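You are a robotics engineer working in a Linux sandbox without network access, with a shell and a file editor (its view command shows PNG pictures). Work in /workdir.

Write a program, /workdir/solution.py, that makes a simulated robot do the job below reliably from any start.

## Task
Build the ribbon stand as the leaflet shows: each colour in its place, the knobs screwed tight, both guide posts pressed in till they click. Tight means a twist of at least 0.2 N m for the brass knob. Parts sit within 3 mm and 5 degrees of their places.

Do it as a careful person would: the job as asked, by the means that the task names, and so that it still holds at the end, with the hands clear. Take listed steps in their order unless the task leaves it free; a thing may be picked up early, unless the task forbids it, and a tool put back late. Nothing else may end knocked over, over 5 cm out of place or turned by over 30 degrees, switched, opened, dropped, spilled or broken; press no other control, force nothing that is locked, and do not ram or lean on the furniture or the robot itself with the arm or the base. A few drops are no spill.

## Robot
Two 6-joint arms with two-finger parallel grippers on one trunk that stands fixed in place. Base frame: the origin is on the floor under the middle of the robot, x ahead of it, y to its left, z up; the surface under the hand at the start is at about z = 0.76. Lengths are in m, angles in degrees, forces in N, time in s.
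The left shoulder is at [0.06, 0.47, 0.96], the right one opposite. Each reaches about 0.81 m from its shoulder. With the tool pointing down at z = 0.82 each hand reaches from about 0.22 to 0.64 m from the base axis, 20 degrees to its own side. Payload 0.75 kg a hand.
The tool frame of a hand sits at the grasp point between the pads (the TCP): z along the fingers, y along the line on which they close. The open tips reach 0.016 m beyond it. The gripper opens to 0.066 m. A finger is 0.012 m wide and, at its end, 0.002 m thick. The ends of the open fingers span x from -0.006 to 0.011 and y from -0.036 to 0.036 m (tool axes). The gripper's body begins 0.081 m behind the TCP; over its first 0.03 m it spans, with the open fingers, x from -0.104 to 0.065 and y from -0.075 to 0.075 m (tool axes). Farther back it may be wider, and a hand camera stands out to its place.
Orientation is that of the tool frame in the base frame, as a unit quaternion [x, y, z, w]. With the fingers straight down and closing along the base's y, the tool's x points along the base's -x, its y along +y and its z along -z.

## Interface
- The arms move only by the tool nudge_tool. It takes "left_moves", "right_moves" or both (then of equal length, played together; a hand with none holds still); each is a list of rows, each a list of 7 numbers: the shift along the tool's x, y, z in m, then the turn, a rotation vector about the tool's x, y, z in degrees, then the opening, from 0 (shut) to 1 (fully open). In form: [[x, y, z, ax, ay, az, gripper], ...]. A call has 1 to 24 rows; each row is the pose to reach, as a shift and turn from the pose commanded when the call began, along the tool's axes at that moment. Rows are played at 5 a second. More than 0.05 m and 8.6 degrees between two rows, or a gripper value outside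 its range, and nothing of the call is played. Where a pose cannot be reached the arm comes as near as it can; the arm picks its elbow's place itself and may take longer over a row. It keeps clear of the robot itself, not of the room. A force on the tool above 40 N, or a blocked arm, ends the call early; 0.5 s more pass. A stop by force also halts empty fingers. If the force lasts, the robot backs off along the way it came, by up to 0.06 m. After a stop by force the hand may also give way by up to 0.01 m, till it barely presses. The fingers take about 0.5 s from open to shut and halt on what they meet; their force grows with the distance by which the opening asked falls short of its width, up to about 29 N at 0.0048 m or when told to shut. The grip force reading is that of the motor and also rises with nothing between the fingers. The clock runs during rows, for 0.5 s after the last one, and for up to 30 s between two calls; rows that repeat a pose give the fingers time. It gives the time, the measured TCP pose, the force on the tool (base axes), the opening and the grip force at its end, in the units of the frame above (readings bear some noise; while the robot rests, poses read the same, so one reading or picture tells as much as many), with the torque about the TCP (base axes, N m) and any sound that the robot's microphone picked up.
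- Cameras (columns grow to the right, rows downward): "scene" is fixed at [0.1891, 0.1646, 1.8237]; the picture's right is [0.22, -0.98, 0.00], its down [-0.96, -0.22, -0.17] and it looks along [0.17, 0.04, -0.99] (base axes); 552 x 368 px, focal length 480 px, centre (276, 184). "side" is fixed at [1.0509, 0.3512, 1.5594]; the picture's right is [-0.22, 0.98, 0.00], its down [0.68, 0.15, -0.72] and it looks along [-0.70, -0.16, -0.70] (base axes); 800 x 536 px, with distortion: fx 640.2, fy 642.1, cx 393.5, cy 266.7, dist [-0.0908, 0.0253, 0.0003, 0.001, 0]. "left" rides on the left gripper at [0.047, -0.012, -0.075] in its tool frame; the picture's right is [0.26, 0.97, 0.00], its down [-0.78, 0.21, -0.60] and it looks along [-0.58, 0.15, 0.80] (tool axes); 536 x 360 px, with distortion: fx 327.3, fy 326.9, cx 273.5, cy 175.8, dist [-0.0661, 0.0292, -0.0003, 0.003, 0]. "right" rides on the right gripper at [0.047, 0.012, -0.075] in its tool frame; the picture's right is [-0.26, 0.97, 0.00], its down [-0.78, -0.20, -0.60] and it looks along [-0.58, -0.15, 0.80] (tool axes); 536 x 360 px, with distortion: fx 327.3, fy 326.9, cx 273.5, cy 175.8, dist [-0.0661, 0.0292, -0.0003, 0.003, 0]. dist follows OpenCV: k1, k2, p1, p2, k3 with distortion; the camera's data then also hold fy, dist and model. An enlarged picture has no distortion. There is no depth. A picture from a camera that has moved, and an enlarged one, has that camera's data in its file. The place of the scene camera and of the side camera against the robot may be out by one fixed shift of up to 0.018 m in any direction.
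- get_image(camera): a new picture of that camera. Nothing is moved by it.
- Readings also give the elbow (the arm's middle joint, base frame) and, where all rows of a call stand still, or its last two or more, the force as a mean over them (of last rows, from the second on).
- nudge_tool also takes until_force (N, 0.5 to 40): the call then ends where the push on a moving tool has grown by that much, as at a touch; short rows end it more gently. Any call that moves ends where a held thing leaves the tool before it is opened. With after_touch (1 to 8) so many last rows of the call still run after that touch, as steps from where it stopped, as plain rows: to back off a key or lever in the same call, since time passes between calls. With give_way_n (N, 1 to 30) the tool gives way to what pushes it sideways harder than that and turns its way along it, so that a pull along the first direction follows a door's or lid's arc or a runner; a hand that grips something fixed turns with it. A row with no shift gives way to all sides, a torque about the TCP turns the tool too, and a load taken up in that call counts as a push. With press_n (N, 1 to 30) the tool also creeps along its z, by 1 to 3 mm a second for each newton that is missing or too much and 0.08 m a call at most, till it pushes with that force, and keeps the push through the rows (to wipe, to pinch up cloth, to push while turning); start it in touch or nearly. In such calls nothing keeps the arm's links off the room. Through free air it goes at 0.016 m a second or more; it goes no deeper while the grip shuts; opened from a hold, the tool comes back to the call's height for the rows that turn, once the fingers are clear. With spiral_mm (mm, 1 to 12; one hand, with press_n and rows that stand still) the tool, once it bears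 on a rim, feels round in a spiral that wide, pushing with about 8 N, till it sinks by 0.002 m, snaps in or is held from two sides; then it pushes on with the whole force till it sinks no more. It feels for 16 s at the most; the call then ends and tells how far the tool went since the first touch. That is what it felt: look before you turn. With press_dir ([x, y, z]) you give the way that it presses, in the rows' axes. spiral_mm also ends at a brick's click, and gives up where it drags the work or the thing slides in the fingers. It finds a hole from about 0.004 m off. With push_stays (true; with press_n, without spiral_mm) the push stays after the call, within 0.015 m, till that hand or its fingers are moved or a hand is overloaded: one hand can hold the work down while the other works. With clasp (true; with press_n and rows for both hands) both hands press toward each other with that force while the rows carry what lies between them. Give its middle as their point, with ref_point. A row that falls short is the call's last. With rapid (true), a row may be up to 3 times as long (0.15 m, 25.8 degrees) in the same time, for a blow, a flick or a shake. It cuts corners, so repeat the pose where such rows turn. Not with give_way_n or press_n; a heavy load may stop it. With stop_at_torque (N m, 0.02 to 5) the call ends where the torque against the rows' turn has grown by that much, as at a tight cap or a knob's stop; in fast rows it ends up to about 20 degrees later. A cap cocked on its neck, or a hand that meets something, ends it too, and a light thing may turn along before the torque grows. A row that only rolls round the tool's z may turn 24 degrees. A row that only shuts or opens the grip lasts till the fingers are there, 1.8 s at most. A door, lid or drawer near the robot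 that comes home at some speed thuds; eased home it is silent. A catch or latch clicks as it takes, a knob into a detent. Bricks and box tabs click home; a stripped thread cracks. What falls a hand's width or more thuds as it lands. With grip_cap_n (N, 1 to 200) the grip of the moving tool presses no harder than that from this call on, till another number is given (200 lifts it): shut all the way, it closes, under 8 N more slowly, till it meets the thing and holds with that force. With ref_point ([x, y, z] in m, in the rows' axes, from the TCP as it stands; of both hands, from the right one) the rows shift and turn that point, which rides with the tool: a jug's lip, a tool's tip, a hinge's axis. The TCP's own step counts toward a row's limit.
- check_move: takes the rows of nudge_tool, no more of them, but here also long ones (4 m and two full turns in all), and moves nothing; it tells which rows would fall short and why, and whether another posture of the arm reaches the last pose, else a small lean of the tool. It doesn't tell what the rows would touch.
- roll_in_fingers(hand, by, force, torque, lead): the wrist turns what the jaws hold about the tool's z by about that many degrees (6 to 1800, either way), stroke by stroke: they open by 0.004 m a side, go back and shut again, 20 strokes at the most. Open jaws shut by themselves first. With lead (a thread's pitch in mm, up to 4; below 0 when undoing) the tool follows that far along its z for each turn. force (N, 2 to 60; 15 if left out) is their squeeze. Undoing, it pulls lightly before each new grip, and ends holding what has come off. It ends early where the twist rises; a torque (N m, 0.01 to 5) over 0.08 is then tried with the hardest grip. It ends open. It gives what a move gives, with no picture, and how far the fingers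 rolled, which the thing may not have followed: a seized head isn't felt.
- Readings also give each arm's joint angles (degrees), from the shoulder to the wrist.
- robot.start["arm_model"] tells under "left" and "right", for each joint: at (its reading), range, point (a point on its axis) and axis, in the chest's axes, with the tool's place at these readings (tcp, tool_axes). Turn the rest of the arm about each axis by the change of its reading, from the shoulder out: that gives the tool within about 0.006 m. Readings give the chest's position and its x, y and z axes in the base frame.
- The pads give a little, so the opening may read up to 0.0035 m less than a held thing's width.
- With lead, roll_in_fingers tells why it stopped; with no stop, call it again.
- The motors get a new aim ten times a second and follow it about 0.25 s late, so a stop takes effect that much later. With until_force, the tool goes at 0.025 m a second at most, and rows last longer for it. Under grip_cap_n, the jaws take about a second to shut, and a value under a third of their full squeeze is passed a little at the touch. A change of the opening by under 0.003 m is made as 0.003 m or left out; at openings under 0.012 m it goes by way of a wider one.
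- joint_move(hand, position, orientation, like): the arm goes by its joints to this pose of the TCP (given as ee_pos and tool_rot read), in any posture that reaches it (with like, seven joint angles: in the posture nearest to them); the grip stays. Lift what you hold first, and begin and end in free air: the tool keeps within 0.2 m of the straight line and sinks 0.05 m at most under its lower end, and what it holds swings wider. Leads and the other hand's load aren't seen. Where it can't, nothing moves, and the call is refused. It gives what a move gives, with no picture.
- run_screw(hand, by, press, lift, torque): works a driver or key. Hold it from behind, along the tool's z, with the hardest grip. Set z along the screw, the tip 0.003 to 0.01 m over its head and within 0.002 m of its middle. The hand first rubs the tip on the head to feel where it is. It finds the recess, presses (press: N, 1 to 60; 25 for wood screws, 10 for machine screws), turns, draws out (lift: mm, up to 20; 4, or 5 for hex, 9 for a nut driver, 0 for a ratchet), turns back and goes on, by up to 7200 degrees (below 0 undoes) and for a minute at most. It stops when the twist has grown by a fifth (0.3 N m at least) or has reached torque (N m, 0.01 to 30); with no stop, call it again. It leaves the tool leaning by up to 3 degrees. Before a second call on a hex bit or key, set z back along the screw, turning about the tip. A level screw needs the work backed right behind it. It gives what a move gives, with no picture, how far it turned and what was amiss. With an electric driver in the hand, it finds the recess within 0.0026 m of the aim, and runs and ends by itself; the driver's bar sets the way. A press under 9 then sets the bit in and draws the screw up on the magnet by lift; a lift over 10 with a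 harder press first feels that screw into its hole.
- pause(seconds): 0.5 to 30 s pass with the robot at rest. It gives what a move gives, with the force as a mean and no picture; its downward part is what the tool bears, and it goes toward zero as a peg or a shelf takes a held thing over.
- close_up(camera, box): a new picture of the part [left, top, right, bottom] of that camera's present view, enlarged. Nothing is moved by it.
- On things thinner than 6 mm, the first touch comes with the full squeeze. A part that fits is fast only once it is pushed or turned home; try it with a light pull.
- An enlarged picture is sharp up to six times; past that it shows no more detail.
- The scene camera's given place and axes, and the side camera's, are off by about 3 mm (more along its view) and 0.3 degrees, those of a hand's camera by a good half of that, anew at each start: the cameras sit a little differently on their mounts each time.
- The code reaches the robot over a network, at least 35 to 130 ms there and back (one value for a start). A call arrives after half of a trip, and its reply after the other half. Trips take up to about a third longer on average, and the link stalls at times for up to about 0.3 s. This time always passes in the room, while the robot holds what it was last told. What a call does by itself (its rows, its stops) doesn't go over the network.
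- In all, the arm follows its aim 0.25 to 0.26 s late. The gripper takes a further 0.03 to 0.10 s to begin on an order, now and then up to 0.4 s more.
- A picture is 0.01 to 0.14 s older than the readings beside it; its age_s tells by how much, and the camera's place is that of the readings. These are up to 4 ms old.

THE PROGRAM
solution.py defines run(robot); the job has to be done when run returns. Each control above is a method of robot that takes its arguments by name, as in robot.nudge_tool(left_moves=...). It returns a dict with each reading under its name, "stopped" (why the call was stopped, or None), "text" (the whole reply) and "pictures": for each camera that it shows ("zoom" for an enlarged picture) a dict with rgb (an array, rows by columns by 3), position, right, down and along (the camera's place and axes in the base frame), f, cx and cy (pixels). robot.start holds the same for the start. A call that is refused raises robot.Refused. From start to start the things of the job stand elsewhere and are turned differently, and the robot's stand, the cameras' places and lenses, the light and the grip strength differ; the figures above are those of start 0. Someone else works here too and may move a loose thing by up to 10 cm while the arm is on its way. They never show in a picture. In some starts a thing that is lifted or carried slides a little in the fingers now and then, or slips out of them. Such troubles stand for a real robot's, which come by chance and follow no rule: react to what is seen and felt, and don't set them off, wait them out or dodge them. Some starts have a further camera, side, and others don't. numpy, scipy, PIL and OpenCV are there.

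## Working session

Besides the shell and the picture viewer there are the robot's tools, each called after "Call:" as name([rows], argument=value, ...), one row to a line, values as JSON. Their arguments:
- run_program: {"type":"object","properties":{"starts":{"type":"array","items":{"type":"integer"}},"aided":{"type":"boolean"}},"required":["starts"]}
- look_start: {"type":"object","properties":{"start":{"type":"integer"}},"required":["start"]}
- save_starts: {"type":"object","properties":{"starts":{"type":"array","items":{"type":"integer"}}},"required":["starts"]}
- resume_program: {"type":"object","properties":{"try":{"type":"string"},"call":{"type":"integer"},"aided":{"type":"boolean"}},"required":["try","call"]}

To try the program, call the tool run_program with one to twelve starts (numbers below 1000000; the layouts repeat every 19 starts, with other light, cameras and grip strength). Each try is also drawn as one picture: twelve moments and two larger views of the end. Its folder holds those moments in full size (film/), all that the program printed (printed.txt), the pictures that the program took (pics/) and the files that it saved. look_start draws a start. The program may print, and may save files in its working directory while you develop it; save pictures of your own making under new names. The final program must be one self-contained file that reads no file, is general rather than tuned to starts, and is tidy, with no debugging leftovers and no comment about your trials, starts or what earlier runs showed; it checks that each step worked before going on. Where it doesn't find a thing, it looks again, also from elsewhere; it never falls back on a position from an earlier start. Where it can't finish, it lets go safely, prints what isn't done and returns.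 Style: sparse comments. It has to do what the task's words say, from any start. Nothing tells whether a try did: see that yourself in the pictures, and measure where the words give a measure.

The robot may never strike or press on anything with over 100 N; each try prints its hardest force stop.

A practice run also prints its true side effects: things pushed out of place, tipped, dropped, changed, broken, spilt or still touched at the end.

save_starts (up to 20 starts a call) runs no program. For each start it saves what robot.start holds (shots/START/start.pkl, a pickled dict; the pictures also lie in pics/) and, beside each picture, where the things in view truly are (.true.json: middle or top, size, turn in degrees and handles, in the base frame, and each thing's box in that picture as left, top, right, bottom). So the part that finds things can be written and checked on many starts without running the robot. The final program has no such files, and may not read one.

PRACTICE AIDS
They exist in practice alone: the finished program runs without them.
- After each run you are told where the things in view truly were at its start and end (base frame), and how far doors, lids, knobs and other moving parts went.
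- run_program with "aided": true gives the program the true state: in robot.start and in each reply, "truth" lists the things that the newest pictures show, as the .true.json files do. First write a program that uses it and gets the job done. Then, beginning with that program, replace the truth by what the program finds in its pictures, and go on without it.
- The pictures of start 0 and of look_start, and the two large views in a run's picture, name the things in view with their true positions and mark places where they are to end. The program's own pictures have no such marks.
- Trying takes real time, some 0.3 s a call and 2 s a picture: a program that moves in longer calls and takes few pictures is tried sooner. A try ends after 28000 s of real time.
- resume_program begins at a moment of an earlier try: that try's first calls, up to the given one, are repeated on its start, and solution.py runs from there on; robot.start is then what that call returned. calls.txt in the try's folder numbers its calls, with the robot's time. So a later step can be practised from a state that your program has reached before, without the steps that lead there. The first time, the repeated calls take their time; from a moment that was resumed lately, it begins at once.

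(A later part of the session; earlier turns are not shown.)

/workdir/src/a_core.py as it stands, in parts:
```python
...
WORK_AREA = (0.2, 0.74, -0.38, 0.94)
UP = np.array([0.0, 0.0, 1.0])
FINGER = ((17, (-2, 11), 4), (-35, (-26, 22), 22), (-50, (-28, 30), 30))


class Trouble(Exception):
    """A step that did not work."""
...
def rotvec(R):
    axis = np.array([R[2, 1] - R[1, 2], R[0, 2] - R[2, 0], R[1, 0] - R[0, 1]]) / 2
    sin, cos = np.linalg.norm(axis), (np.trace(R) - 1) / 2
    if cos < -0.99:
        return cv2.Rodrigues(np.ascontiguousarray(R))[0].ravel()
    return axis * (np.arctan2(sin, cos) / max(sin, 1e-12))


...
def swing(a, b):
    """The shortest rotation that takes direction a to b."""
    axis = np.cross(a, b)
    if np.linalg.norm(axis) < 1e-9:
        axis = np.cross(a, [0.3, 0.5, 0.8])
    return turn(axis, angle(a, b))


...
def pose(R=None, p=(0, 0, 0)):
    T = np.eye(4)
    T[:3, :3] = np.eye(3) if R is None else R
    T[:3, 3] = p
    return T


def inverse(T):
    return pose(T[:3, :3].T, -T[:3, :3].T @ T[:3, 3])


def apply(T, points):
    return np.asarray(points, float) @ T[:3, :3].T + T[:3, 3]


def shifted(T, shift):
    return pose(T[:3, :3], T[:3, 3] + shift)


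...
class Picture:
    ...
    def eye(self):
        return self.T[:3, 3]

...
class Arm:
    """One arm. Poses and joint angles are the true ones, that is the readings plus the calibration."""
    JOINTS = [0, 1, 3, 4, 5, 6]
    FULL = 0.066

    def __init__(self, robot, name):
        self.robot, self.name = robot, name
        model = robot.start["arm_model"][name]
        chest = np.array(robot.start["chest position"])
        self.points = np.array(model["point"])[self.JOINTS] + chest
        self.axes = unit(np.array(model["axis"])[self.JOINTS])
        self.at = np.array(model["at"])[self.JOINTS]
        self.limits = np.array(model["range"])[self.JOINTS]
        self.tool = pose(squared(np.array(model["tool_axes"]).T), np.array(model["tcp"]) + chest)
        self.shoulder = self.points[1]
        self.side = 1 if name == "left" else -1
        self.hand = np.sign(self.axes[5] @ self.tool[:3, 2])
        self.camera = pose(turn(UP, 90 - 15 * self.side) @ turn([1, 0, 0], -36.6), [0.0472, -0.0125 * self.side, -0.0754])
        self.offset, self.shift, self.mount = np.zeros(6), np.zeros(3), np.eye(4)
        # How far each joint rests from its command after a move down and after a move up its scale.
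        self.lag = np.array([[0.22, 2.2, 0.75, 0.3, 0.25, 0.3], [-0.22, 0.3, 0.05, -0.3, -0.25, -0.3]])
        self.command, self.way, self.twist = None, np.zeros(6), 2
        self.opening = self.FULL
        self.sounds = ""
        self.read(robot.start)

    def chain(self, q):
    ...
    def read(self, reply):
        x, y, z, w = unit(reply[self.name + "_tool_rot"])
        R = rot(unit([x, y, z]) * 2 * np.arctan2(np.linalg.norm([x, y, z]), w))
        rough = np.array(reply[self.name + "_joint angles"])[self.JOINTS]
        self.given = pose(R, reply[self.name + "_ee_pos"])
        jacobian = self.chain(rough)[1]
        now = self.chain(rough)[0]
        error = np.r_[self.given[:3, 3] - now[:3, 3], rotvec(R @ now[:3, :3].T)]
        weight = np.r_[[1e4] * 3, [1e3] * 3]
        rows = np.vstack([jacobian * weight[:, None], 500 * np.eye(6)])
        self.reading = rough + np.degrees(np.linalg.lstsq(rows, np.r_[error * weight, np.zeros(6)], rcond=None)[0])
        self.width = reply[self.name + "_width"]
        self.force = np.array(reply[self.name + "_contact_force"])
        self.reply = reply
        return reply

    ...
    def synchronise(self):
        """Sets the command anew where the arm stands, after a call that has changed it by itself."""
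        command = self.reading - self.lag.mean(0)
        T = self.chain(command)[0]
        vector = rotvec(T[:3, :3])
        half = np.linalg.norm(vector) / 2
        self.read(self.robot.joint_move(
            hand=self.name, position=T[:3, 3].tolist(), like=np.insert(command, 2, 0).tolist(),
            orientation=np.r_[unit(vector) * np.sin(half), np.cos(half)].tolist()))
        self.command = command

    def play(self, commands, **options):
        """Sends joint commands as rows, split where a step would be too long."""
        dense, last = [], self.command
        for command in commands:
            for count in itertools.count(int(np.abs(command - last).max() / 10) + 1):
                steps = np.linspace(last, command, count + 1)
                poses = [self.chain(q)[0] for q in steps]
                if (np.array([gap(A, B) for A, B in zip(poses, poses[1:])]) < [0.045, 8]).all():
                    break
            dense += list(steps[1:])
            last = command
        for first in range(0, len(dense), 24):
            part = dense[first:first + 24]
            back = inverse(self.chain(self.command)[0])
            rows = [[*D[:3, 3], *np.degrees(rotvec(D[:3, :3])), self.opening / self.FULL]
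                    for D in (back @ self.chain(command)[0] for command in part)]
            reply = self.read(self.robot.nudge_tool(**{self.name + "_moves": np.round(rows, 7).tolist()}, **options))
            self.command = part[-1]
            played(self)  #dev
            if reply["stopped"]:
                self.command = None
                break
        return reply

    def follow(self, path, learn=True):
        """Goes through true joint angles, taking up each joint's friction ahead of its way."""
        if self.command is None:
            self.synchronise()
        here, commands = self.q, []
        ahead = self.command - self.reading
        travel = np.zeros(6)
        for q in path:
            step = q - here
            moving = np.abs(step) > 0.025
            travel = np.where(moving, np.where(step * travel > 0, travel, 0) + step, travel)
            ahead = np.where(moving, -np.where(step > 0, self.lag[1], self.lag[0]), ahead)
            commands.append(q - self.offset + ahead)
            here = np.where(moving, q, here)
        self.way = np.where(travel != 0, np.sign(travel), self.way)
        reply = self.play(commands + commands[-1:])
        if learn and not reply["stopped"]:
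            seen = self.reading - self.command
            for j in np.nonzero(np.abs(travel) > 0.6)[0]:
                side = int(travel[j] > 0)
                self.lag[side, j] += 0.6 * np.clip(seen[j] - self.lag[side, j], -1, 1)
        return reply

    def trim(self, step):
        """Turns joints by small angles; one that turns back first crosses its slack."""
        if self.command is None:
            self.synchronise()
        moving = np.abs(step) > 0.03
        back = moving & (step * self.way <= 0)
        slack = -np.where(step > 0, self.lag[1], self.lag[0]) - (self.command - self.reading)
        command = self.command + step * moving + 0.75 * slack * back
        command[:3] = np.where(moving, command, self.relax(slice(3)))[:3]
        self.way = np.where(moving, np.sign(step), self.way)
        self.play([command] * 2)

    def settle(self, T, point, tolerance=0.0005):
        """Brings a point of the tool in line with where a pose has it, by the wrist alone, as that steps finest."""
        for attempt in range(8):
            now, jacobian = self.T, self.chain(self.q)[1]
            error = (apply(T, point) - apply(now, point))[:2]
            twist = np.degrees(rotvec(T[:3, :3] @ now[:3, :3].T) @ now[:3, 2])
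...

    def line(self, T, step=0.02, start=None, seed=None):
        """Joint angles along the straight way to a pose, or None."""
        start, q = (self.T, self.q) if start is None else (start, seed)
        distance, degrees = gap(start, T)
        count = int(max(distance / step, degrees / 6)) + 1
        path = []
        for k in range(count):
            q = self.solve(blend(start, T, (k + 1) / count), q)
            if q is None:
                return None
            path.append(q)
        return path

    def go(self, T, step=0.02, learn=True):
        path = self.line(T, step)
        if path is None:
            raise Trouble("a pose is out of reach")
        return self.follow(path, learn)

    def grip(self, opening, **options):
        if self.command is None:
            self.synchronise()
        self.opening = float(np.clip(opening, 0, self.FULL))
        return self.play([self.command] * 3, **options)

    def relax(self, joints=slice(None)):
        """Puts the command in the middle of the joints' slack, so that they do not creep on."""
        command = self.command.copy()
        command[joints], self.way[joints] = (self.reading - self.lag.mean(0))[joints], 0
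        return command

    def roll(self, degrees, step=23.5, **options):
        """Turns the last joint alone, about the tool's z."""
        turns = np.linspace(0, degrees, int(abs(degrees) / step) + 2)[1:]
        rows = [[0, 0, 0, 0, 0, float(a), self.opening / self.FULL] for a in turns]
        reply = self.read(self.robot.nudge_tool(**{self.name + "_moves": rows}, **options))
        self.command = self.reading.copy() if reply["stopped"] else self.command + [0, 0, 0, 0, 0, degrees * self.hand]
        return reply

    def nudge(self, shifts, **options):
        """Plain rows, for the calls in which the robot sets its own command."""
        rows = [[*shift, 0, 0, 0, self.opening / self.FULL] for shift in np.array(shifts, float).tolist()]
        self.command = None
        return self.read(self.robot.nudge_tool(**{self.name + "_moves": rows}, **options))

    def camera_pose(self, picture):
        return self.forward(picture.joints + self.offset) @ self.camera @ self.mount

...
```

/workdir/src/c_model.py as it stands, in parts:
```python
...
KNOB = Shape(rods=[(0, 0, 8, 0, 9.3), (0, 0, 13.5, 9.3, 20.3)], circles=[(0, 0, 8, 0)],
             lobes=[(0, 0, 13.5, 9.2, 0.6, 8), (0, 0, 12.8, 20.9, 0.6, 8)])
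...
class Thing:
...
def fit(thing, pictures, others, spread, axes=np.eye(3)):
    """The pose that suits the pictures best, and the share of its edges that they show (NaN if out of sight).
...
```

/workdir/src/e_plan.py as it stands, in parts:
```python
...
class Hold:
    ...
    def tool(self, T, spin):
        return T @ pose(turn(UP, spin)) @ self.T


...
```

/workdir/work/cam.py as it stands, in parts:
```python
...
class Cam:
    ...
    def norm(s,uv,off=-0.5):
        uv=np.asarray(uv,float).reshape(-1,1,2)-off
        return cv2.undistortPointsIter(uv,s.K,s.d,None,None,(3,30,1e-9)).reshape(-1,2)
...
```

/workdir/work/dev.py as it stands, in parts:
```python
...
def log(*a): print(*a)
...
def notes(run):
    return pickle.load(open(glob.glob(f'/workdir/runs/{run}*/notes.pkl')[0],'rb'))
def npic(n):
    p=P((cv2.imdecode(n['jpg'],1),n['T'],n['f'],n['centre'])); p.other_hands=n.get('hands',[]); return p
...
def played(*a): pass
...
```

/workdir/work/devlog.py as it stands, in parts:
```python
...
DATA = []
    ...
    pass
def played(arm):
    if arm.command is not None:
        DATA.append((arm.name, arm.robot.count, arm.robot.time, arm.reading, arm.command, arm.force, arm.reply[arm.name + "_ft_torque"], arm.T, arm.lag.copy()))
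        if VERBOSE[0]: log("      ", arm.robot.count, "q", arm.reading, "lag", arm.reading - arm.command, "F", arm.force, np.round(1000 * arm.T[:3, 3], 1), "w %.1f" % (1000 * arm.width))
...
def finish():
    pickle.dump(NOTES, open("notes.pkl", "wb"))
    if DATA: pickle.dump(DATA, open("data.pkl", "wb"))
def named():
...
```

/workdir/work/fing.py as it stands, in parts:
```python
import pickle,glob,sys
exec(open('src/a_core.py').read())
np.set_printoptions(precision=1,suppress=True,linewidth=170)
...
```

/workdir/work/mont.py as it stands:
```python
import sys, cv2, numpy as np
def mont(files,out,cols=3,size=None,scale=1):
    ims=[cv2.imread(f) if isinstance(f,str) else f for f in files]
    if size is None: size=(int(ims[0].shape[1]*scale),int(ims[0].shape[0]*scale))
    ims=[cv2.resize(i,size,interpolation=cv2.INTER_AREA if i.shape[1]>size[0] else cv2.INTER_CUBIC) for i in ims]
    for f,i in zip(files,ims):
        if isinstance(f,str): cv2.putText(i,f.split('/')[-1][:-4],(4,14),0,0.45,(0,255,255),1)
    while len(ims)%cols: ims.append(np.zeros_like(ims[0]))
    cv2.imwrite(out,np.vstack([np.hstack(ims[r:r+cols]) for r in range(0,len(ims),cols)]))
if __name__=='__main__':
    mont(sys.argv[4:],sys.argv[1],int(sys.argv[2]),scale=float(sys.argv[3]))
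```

```bash
cd /workdir; sed -n '/#17 fit base/,/#18/p' runs/019_start1935/log.txt | cut -c1-170; grep -h -E "lowered|on stud|  down" runs/01[4-9]*/log.txt | tr -s ' ' | tr '\n' ';' | cut -c1-3500
```

```text
  #17 fit base 0.48 [ 0.6 -0.1 -0.5] [ 0.  -0.2 -0.1] 
    settle [-2.44  0.09 -2.06] -0.3
    settle [-0.93 -0.15 -2.35] 0.05
    settle [-0.83 -0.15 -2.56] 0.05
    settle [-0.41 -0.41 -2.57] 0.04
    settle [ 1.01 -0.07 -2.73] 0.42
    settle [ 0.76 -0.15 -2.85] 0.42
    settle [-1.48 -0.28 -3.13] 0.4
    settle [-1.38 -0.38 -3.24] 0.41
    on stud [ 3.62 -1.86  9.42]
     turned 166 j6 -165.1 lag 0.29 tq -0.00 w 25.5 [ 1.3 -1.   0.2]
     back j6 164.7 lag -0.42 tq 0.08 w 40.5 [ 2.  -1.4  0.5]
  #18 knob 0.53 [-2.4 -1.3  0.6] [  0.6  -0.2 -13.4] G [ 1.7 -1.8  8.6] [ 0.05 -0.01 -1.  ] w 40.5
 down [-0.74 0.88 0.15]; lowered [-0.59 0.51 -0.26]; lowered [-0.59 0.05 -0.18]; lowered [-1.09 -0.34 0.58]; down [0.82 0.79 0.03]; lowered [0.49 0.94 0.38]; lowered [-0.11 -0.38 0.48]; lowered [-0.3 -0.1 0.59]; down [ 0.2 -1.28 -0.72]; lowered [0.29 1.11 0.76]; lowered [0.52 0.93 1.65]; lowered [-0.1 0.83 0.55]; down [ 0.46 -0.41 -0.71]; lowered [ 0.35 -0.47 -0.24]; lowered [1.05 0.02 1.16]; lowered [ 1.09 -0.17 0.35]; down [ 2.16 -0.99 -0.22]; lowered [-0. -0.13 -0.44]; lowered [-0.41 -0.29 -0.53]; lowered [-0.16 -0.15 0.57]; down [ 0.97 -0.16 0.82]; lowered [-0.43 -0.67 0.05]; lowered [ 0.19 -0.08 0.56]; lowered [-0.51 0.9 1.69]; down [-0.61 -0.76 0.19]; lowered [ 0.15 -0.18 0.26]; lowered [ 0.2 -0.7 0.4]; lowered [ 0.23 -0.73 2.02]; down [ 0.6 -0.64 0.88]; lowered [-0.66 0.05 -0.06]; lowered [-0.09 0. 0.63]; lowered [-0.41 0.02 1.4 ]; down [-0.71 1.74 -1.45]; lowered [ 0.28 -0.62 -1.14]; lowered [-0. -0.66 -0.55]; lowered [-0.04 -0.58 1.24]; down [1.01 0.55 1.03]; lowered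 [-0.02 -0.16 -0.89]; lowered [-0.23 -0.11 -1.14]; lowered [ 0.06 -0.39 0.17]; down [-0.31 -0.1 -0.48]; lowered [-0.28 -0.4 -0.73]; lowered [ 0.15 0.39 -0.39]; lowered [-0.14 -0.4 0.14]; down [-0.62 0.8 -0.22]; on stud [ 0.45 -0.19 3.04]; down [-0.51 -0.44 0.81]; on stud [ 1.4 -1.01 3.89]; down [-0.82 0.12 -1.32]; on stud [ 4.23 -2.25 21.19]; down [0.33 0.06 0.27]; lowered [ 0.43 -0.36 -0.13]; lowered [ 0.15 -0.46 0.04]; lowered [ 0.21 -0.17 0.77]; down [ 0.84 -0.84 0.34]; down [-0.22 0.49 -0.07]; lowered [-0.58 0.83 -0.13]; lowered [-0.58 0.96 -0.3 ]; lowered [-0.69 0.9 0.08]; down [-1.79 0.1 -0.19]; on stud [ 0.96 -0.55 2.81]; down j6 22.7 lag 0.26 tq 0.00 w 26.1 g 33 [-1. 0.4 4.5]; down [ 2.09 0.9 11.1 ]; down [ 2.16 1.4 10.45]; down [ 0.71 0.34 -1.22]; lowered [ 0.52 -0.2 0.81]; lowered [0.35 0.09 1.17]; lowered [ 0.47 -0.09 0.29]; down [ 0.85 0.28 -0.15]; on stud [ 0.41 -0.51 2.95]; down j6 23.1 lag 0.18 tq -0.02 w 26.1 g 33 [-0.5 0.4 4.5]; down [-0.95 -1.83 -0.36]; down [-0.63 -0.08 -0.84]; lowered [ 0.52 -0.33 1.02]; lowered [0.31 0.03 1.54]; lowered [-0.42 0.34 1.58]; down [-0.39 0.24 0.5 ]; on stud [ 0.28 -1.05 2.79]; down [-0.3 0.04 -0.32]; down [0.59 0.86 0.84]; lowered [ 1.26 -0.07 2.29]; lowered [ 0.99 -0.04 2.82]; lowered [ 2.08 -0.23 4.92]; down [ 0.34 0.73 -0.03]; on stud [ 3.62 -1.86 9.42]; down [ 1.74 -1.11 4.35]; down [ 1.49 -0.35 4.65];
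```

```bash
cd /workdir; grep -h -E "#[0-9]+ held" runs/01[4-9]*/log.txt runs/020*/log.txt | sed -E 's/ +/ /g; s/^ #[0-9]+ held //' | sort -s -k1,1 | cut -c1-120
```

```text
blue reel 0.89 [-0.5 0.1 0.1] [-0.1 -0.7 -0. ] G [ 2.3 0.2 16.1] [ 0.03 -0.01 -1. ] w 54.6
blue reel 0.88 [ 0.2 0. -0.1] [-0.1 1.2 -0. ] G [ 2.7 0.2 16. ] [ 0. -0.01 -1. ] w 54.6
green reel 0.90 [0. 0.2 0.3] [-0.2 0.4 0. ] G [ 3.3 0.2 17.7] [-0.01 0. -1. ] w 54.3
green reel 0.87 [ 0.1 0. -0.1] [-0.1 0.3 0. ] G [ 3.5 0.3 17.5] [-0.01 -0. -1. ] w 54.3
guide post 0.59 [-1.9 -0.3 -0.6] [-0. 0.4 -0.3] G [26.6 -0.5 8.5] [-1. 0.01 0.03] w 10.4
guide post 0.85 [ 0. -0.2 -0. ] [ 0. -0.4 0. ] G [26.6 -0.7 8.7] [-1. 0.01 0.02] w 10.4
guide post 0.70 [-0.1 -0.4 -0.5] [-0. 1. -0.2] G [27.4 -0.7 8.2] [-1. 0.01 0.01] w 10.4
guide post 0.84 [ 0.2 0. -0.1] [0. 0.3 0.2] G [27.5 -0.6 7.9] [-1. 0.01 0.02] w 10.4
guide post 0.77 [-0.1 0.9 0. ] [-0.6 1.1 -0. ] G [ 2.4 -0. 61.3] [-0.02 -0. -1. ] w 14.4
guide post 0.69 [0.6 0.1 0.5] [ 0.1 -0.9 -0. ] G [ 2.6 0. 61.8] [-0. 0. -1.] w 14.4
guide post 0.31 [-1. 0. -1.] [ 0. -4.5 0. ] G [-0.6 0. 60.7] [ 0.08 0. -1. ] w 10.7
guide post 0.73 [ 0.2 -0.6 -0.8] [-0. 1.6 0.2] G [27.8 -0.5 8.6] [-1. -0.01 0.02] w 10.4
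guide post 0.82 [ 0.2 -0.1 -0.3] [ 0. -0.2 0.3] G [28. -0.4 8.4] [-1. -0.01 0.01] w 10.7
guide post 0.75 [0.3 0.7 0.1] [-2.1 3.5 0. ] G [ 6.9 2.3 61.6] [-0.07 -0.03 -1. ] w 14.4
guide post 0.73 [-0.3 -0.2 0.1] [-0.2 0.7 0. ] G [ 7. 2.2 61.7] [-0.09 -0.03 -1. ] w 14.4
knob 0.89 [-0.4 -0.1 0.9] [ 0. 1. -0.3] G [-0.6 -0. 19.7] [-0.02 -0. -1. ] w 26.1
knob 0.83 [-0.1 -0. -0.1] [-0. -0.5 -1. ] G [-0.8 -0.1 19.6] [-0.01 -0. -1. ] w 26.1
knob 0.88 [-0.1 -0.1 -0.4] [ 0.2 2.7 -0.3] G [ 0.5 -0.1 20. ] [-0.04 0. -1. ] w 26.1
knob 0.88 [ 0.1 -0. -0.3] [-0. -0.5 0.2] G [ 0.6 -0.2 19.6] [-0.04 0. -1. ] w 26.1
knob 0.88 [ 0.4 -0.4 2.1] [-0.4 2. -1.4] G [ 0.2 -0.4 20.6] [-0.04 -0.01 -1. ] w 26.1
knob 0.69 [ 1.2 -0. 1.9] [ 0. 1.7 -1.6] G [ 1.7 -0.4 22.5] [-0.07 -0.01 -1. ] w 26.1
knob 0.84 [-0.1 0.2 1.2] [ 0.1 1. -1.2] G [-0. 0.2 21.1] [-0.01 0. -1. ] w 26.4
knob 0.92 [-0.6 -0.4 0.3] [ 0.1 0.8 -0.4] G [ 0.1 -0.5 20.3] [-0.02 0.01 -1. ] w 26.1
knob 0.83 [ 0. -0.1 0.1] [-0.1 -0.1 -0.4] G [ 0.1 -0.5 20.3] [-0.02 0. -1. ] w 26.1
knob 0.92 [-0.6 -0.1 0.2] [ 0.3 0.9 -1. ] G [ 0.2 -0.1 20.4] [-0.02 0.01 -1. ] w 26.1
knob 0.86 [-0. -0. 0.1] [-0.1 -0.5 -0.4] G [ 0.1 -0.2 20.4] [-0.01 0.01 -1. ] w 26.1
knob 0.81 [-0.4 -0.1 1. ] [-0.3 1.4 -1.1] G [-0.6 -0. 21.1] [-0.02 -0.01 -1. ] w 26.1
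knob 0.76 [ 0. -0. 0.1] [-0.2 -0.7 -0.7] G [-0.7 -0. 21.2] [-0.01 -0.01 -1. ] w 26.1
knob 0.81 [ 0.2 0.4 -1.1] [-0.4 2.9 1. ] G [ 0.9 0.4 19. ] [-0.04 -0.01 -1. ] w 26.1
knob 0.69 [ 0.4 0. -0.4] [-0.1 2.1 -0.5] G [ 1.6 0.5 18.5] [-0.08 -0.01 -1. ] w 26.1
purple reel 0.92 [-0.2 0.2 -0.1] [-0.1 0. -0. ] G [ 2.8 0.2 15.7] [ 0.01 -0. -1. ] w 54.6
purple reel 0.89 [0. 0. 0.] [ 0. 0.4 -0. ] G [ 2.9 0.3 15.7] [ 0. -0. -1.] w 54.6
red reel 0.86 [-0.1 0.2 -0.2] [-0.2 -0.1 0. ] G [ 3.4 0.2 18.8] [-0.01 0. -1. ] w 52.9
red reel 0.87 [ 0.1 0. -0.2] [-0. 0.2 0. ] G [ 3.5 0.2 18.6] [-0.01 0. -1. ] w 52.9
spacer ring 0.78 [-0.5 -0. -0.2] [ 0.4 -3.7 0. ] G [ 0.7 -0.1 16.7] [ 0.07 0.01 -1. ] w 33.0
spacer ring 0.79 [-0.1 0.1 0.3] [0.1 0.1 0. ] G [ 0.7 -0. 17. ] [ 0.07 0.01 -1. ] w 32.8
spacer ring 0.87 [-0.1 0.2 0. ] [ 0.1 -0.7 0. ] G [ 3.6 0.3 18.9] [ 0.01 -0.01 -1. ] w 33.9
spacer ring 0.81 [ 0.1 0. -0.2] [ 0.1 -0.1 0. ] G [ 3.7 0.3 18.7] [ 0.01 -0. -1. ] w 33.9
spacer ring 0.80 [-0.2 0.2 -0.2] [-0.1 -0.2 -0. ] G [ 3.1 0.2 16.3] [ 0.01 0.01 -1. ] w 34.4
spacer ring 0.76 [-0. 0. 0.] [-0.1 0.4 -0. ] G [ 3.1 0.2 16.3] [ 0. 0. -1.] w 34.4
top bar 0.77 [ 0.4 0.4 -0.2] [ 0.5 0.1 -0. ] G [ 2.6 0.3 15. ] [ 0.01 0.01 -1. ] w 23.5
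top bar 0.76 [ 0.2 -0. -0. ] [-0.1 -0.1 0.1] G [ 2.8 0.3 14.9] [ 0.01 0.01 -1. ] w 23.5
top bar 0.84 [-0.1 -0.2 0.2] [-0. -0.2 -0. ] G [ 3.1 -0.3 15.9] [-0.01 0. -1. ] w 23.4
top bar 0.84 [ 0.1 -0. 0. ] [ 0.1 -0.1 -0. ] G [ 3.2 -0.3 15.9] [-0. 0.01 -1. ] w 23.4
top bar 0.86 [-0. -0. -0.1] [ 0.1 0. -0. ] G [ 3.1 -0. 16.2] [ 0.01 -0. -1. ] w 23.4
top bar 0.83 [0.1 0. 0.1] [ 0.1 -0.1 -0. ] G [ 3.1 0. 16.3] [ 0.01 -0. -1. ] w 23.4
top bar 0.84 [ 0.2 -0.6 0.1] [ 0.1 -0.1 0. ] G [ 3.1 -0.6 16. ] [ 0.01 0.01 -1. ] w 23.3
top bar 0.75 [0. 0. 0.2] [-0. -0.2 -0.1] G [ 3.1 -0.6 16.2] [ 0.01 0.01 -1. ] w 23.3
top bar 0.81 [ 0.7 -0.3 -0.4] [ 0.3 0.1 -0.1] G [ 3.1 -0.3 14.7] [-0. 0. -1.] w 23.3
top bar 0.71 [0.1 0. 0. ] [ 0. -0. -0.2] G [ 3.2 -0.3 14.8] [-0. 0. -1.] w 23.3
top bar 0.82 [ 0.5 -0.2 -0.6] [0.2 0.2 0.1] G [ 3.6 -0.3 14.7] [-0. 0. -1.] w 23.3
top bar 0.72 [ 0.1 -0. 0.2] [ 0. -0.1 -0.1] G [ 3.6 -0.3 14.9] [-0. 0. -1.] w 23.3
top bar 0.60 [ 0.3 0.5 -0.2] [0.1 0.1 0.1] G [ 3.8 0.5 17.5] [ 0.01 0. -1. ] w 23.4
top bar 0.61 [ 0.1 -0. 0.3] [-0.3 -0.1 0. ] G [ 3.9 0.4 17.8] [ 0.01 -0. -1. ] w 23.4
white reel 0.71 [-0.3 0.1 0.1] [ 0.4 -0. -0.1] G [ 4.7 0. 18.5] [-0.17 0.01 -0.98] w 54.6
white reel 0.68 [ 0.1 -0. -0. ] [ 0.1 0.1 -0. ] G [ 4.8 -0. 18.5] [-0.17 0.01 -0.98] w 54.6
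yellow reel 0.85 [-0.6 0.1 0. ] [-0.1 -0.8 -0. ] G [ 2.4 0.1 18.4] [ 0.01 0. -1. ] w 54.3
yellow reel 0.87 [ 0. -0. -0.] [ 0. 0.1 -0. ] G [ 2.4 0.1 18.4] [ 0.01 0. -1. ] w 54.3
```

```bash
cd /workdir; cat > work/k2.py <<'EOF'
exec(open('/workdir/work/dev.py').read())
for run in ('017_start1921','017_start1935','018_start1921','019_start1921','019_start1935'):
    try: N=notes(run)
    except Exception as e: continue
    first=None
    for i,n in enumerate(N):
        if n['what']=='held knob' and 'hands' in n:
            p=npic(n); tool=n['hands'][0][0]
            G=inverse(tool)@n['thing'][1]
            G0=pose(swing(G[:3,2],-UP)@G[:3,:3],G[:3,3])
            t=Thing('knob',KNOB,tool@G0); out=[]
            for tilt in (0.2,1,6):
                T,s=fit(t,[p],[],[2,0.5,2,tilt/2,tilt,10],tool[:3,:3]); G=inverse(tool)@T
                out.append('%.2f %s %.1f'%(s,np.round(1000*G[:3,3],1),np.degrees(G[0,2])))
            print(run,i,' | '.join(out))
EOF
OMP_NUM_THREADS=1 python work/k2.py
```

```text
019_start1921 14 0.79 [-1.  -0.1 21.3] -0.0 | 0.79 [-1.  -0.1 21.3] -0.1 | 0.81 [-0.5  0.1 21.1] -1.4
019_start1921 15 0.75 [-1.  -0.2 21.4] -0.0 | 0.76 [-1.  -0.2 21.4] -0.0 | 0.76 [-0.9  0.1 21.4] -0.2
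019_start1935 15 0.71 [-0.3  0.2 19.6] -0.0 | 0.71 [-0.2  0.2 19.6] -0.2 | 0.79 [ 1.   0.4 18.8] -2.8
019_start1935 16 0.65 [ 0.6  0.4 18.5] -0.0 | 0.64 [ 0.6  0.4 18.6] -0.2 | 0.65 [ 0.9  0.6 18.7] -1.1
```

```bash
cd /workdir; grep -h seated runs/01[4-9]*/log.txt | tr -s ' ' | tr '\n' ';' | cut -c1-1500; python - <<'EOF'
s=open('src/a_core.py').read()
a=s.index('    def follow(self, path, learn=True):'); b=s.index('    def line(self, T, step=0.02')
s=s[:a]+'''    def follow(self, path, learn=True):
        """Goes through true joint angles, taking up each joint's friction ahead of its way."""
        if self.command is None:
            self.synchronise()
        here, commands = self.q, []
        ahead = self.command - self.reading
        travel = np.zeros(6)
        for q in path:
            step = q - here
            moving = np.abs(step) > 0.025
            travel = np.where(moving, np.where(step * travel > 0, travel, 0) + step, travel)
            ahead = np.where(moving, -np.where(step > 0, self.lag[1], self.lag[0]), ahead)
            commands.append(q - self.offset + ahead)
            here = np.where(moving, q, here)
        self.way = np.where(travel != 0, np.sign(travel), self.way)
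        self.play(commands + commands[-1:])
        if learn:
            for j in np.nonzero(np.abs(travel) > 0.6)[0]:
                side = int(travel[j] > 0)
                change = np.clip(self.reading[j] - self.command[j] - self.lag[side, j], -1, 1)
                self.lag[side, j] += 0.7 * change
                self.lag[1 - side, j] += 0.3 * change * (j == SHOULDER_JOINT)
                learned(self, j, side, travel[j])  #dev

    def trim(self, step):
        """Turns joints by small angles; one that turns back first crosses its slack."""
        moving = np.abs(step) > 0.03
        back = moving & (step * self.way <= 0)
        slack = -np.where(step > 0, self.lag[1], self.lag[0]) - (self.command - self.reading)
        command = self.relaxed(~moving & (np.arange(6) < 3)) + step * moving + 0.75 * slack * back
        self.way = np.where(moving, np.sign(step), self.way)
        self.play([command] * 2)

    def relaxed(self, joints=True):
        """The command with these joints in the middle of their slack, so that they do not creep on."""
        loaded = joints & (self.way != 0)
        self.way[loaded] = 0
        return np.where(loaded, self.reading - self.lag.mean(0), self.command)

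    def relax(self):
        if self.command is None:
            self.synchronise()
        if self.way.any():
            self.play([self.relaxed()])

    def slopes(self, point):
        """How far a point of the tool moves for a degree of each joint."""
        now, jacobian = self.chain(self.q)
        return np.radians(jacobian[:3] + np.cross(jacobian[3:].T, now[:3, :3] @ point).T)

    def arc(self, point):
        """The way that a point of the tool goes for each unit that the shoulder alone raises it."""
        slope = self.slopes(point)[:, SHOULDER_JOINT]
        return slope / slope[2]

    def settle(self, T, point, tolerance=0.00045, twist=2.0):
        """Trims the wrist, which steps finest, till the shoulder can lower a point to where a pose has it."""
        for attempt in range(12):
            now = self.T
            miss = apply(T, point) - apply(now, point)
            error = (miss - self.arc(point) * miss[2])[:2]
            askew = np.degrees(rotvec(T[:3, :3] @ now[:3, :3].T) @ now[:3, 2])
            ease = 1 + attempt / 9
            if np.linalg.norm(error) < tolerance * ease and abs(askew) < twist * ease:
                break
            if np.linalg.norm(error) > 0.005:
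                self.go(shifted(T, -self.arc(point) * miss[2]), learn=False)
                continue
            rows = np.vstack([self.slopes(point)[:2], 0.002 * now[:3, 2] @ self.chain(self.q)[1][3:], 5e-5 * np.eye(6)])
            wanted = np.r_[error * (np.abs(error) > tolerance / 3), 0.002 * askew, np.zeros(6)]
            step = np.linalg.lstsq(rows[:, 3:], wanted, rcond=None)[0]
            step[2] *= abs(step[2]) > 0.7 * twist
            self.trim(np.r_[0, 0, 0, step])
        log("    settled", attempt, 1000 * error, "above %.1f askew %.2f" % (-1000 * miss[2], askew))  #dev

    def sink(self, point, height):
        """Lowers a point by the shoulder alone, to a height or till it bears; returns how far it stays above."""
        j = SHOULDER_JOINT
        command = self.relaxed(np.arange(6) != j)
        command[j], self.way[j] = self.reading[j] - self.lag[1, j], 1
        for attempt in range(8):
            above = apply(self.T, point)[2] - height
            beyond = command[j] - self.reading[j] + self.lag[1, j]
            if above < 0.001 or (beyond > 0.5 and self.force[2] > 8) or beyond > 2:
                break
            command[j] += np.clip(above / -self.slopes(point)[2, j], 0.25, 0.5 if attempt else 2.5)
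            self.play([command.copy()] * 2)
        log("    sunk", attempt, "above %.1f beyond %.2f" % (1000 * above, beyond), self.force)  #dev
        return apply(self.T, point)[2] - height

    def land(self, T, point, beyond=0.0, **precision):
        """Lines a point up a little above where a pose has it, then lowers it there, or some way beyond."""
        self.go(shifted(T, 0.005 * self.arc(point)), 0.007)
        self.settle(T, point, **precision)
        return self.sink(point, apply(T, point)[2] - beyond) - beyond

    def push(self, point, force):
        """Presses a point of the tool straight down, ever harder, up to a force or till something snaps in."""
        self.sounds = ""
        for _ in range(14):
            torque = -np.degrees(self.slopes(point)[2])
            self.play([self.command + 3 * torque / self.STIFFNESS] * 2)
            log("    push", self.force, 1000 * apply(self.T, point), self.sounds)  #dev
            if self.clicked or self.force[2] > force:
                break
        self.way[:] = 1
        self.relax()

    @property
    def clicked(self):
        return "snap" in self.sounds or "click" in self.sounds

    def carry(self, point, place, learn=True):
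        """Takes a point of the tool to a place without turning the tool."""
        self.go(shifted(self.T, place - apply(self.T, point)), 0.01, learn)
        return apply(self.T, point) - place

'''+s[b:]
a=s.index('    def go(self, T, step=0.02'); b=s.index('    def camera_pose')
s=s[:a]+'''    def go(self, T, step=0.02, learn=True):
        path = self.line(T, step)
        if path is None:
            raise Trouble("a pose is out of reach")
        self.follow(path, learn)

    def grip(self, opening):
        self.relax()
        self.opening = float(np.clip(opening, 0, self.FULL))
        self.play([self.command] * 3)

    @property
    def rolled(self):
        return self.reading[5] * self.hand

    @property
    def twist(self):
        """The torque that resists a forward roll."""
        return -float(np.array(self.reply[self.name + "_ft_torque"]) @ self.T[:3, 2])

    def roll(self, degrees, step=23.5, **options):
        """Turns the last joint alone, about the tool's z; tells whether the torque stopped it."""
        turns = np.linspace(0, degrees, int(abs(degrees) / step) + 2)[1:]
        rows = [[0, 0, 0, 0, 0, float(a), self.opening / self.FULL] for a in turns]
        stopped = self.read(self.robot.nudge_tool(**{self.name + "_moves": rows}, **options))["stopped"]
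        self.command[5] += degrees * self.hand
        self.way[5] = np.sign(degrees) * self.hand
        if stopped:
            self.command, self.way = self.reading.copy(), np.ones(6)
            if "torque" not in stopped:
                raise Trouble("the %s arm was stopped: %s" % (self.name, stopped))
        return bool(stopped)

'''+s[b:]
s=s.replace('''            self.command = part[-1]
            played(self)  #dev
            if reply["stopped"]:
                self.command = None
                break
        return reply
''','''            self.command = part[-1].copy()
            played(self)  #dev
            if reply["stopped"]:
                self.command = None
                raise Trouble("the %s arm was stopped: %s" % (self.name, reply["stopped"]))
''').replace("def play(self, commands, **options):","def play(self, commands):").replace("np.round(rows, 7).tolist()}, **options))","np.round(rows, 7).tolist()}))")
s=s.replace("        self.command, self.way, self.twist = None, np.zeros(6), 2\n","        self.command, self.way = None, np.zeros(6)\n")
s=s.replace("        self.reply = reply\n","        self.sounds += str(reply.get(\"heard\") or \"\")\n        self.reply = reply\n")
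s=s.replace("    FULL = 0.066\n","    FULL = 0.066\n    STIFFNESS = np.array([3, 4.6, 4, 0.6, 0.65, 0.17])  # N m a degree\n")
s=s.replace("UP = np.array([0.0, 0.0, 1.0])\n","UP = np.array([0.0, 0.0, 1.0])\nSHOULDER_JOINT = 1\n")
s=s.replace("        self.command = command\n\n    def play","        self.command, self.way = command, np.zeros(6)\n\n    def play")
open('src/a_core.py','w').write(s)
s=open('work/devlog.py').read()
s=s.replace("def played(arm):","LEARN = []\ndef learned(arm, j, side, travel):\n    LEARN.append((arm.name, j, side, travel, arm.reading, arm.reading[j] - arm.command[j]))\ndef played(arm):")
s=s.replace('''    if DATA: pickle.dump(DATA, open("data.pkl", "wb"))''','''    pickle.dump((DATA, LEARN), open("data.pkl", "wb"))''')
open('work/devlog.py','w').write(s)
EOF
echo 'def learned(*a): pass' >> work/dev.py
```

```text
 seated True [-0.67 -0.16 -0.33] 0.1; seated True [-0.24 -0.16 -0.37] 0.2; seated True [ 0.15 -0.61 -0.26] 0.4; seated True [ 0.23 -0.58 -0.18] 0.2; seated True [-0.41 -0.8 0.7 ] 0.3; seated True [-0.49 0.15 0.89] 0.4; seated True [ 0.02 -0.95 1.56] 0.4; seated True [-0.26 0.01 0.65] 0.8; seated True [-0.79 -0.07 1.16] 0.6; seated True [ 0.32 -0.44 0.65] 0.8; seated True [ 0.07 -0.24 -1.27] 1.3; seated True [ 0.7 -0.01 2.07] 1.9; seated True [-0.22 0.56 1.32] 0.4; seated True [-0.48 0.15 -1.02] 1.0; seated True [ 0.21 -0.92 -0.88] 0.4; seated True [-0.97 -0.33 -0.23] 0.2; seated True [-0.49 -0.29 2.66] 1.0; seated True [ 0.16 -0.51 -0.82] 0.4; seated j6 -126.7 lag 0.57 tq 0.19 w 26.1 [-0.2 -2.5 -3.5]; seated True [ 0.09 -0.28 -0.84] 0.6; seated False [ 0. -0. 0.] 0.0; seated j6 128.4 lag 0.38 tq 0.04 w 26.4 [-0.2 0.7 5.2]; seated True [-0.04 0.41 0.45] 0.4;
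```

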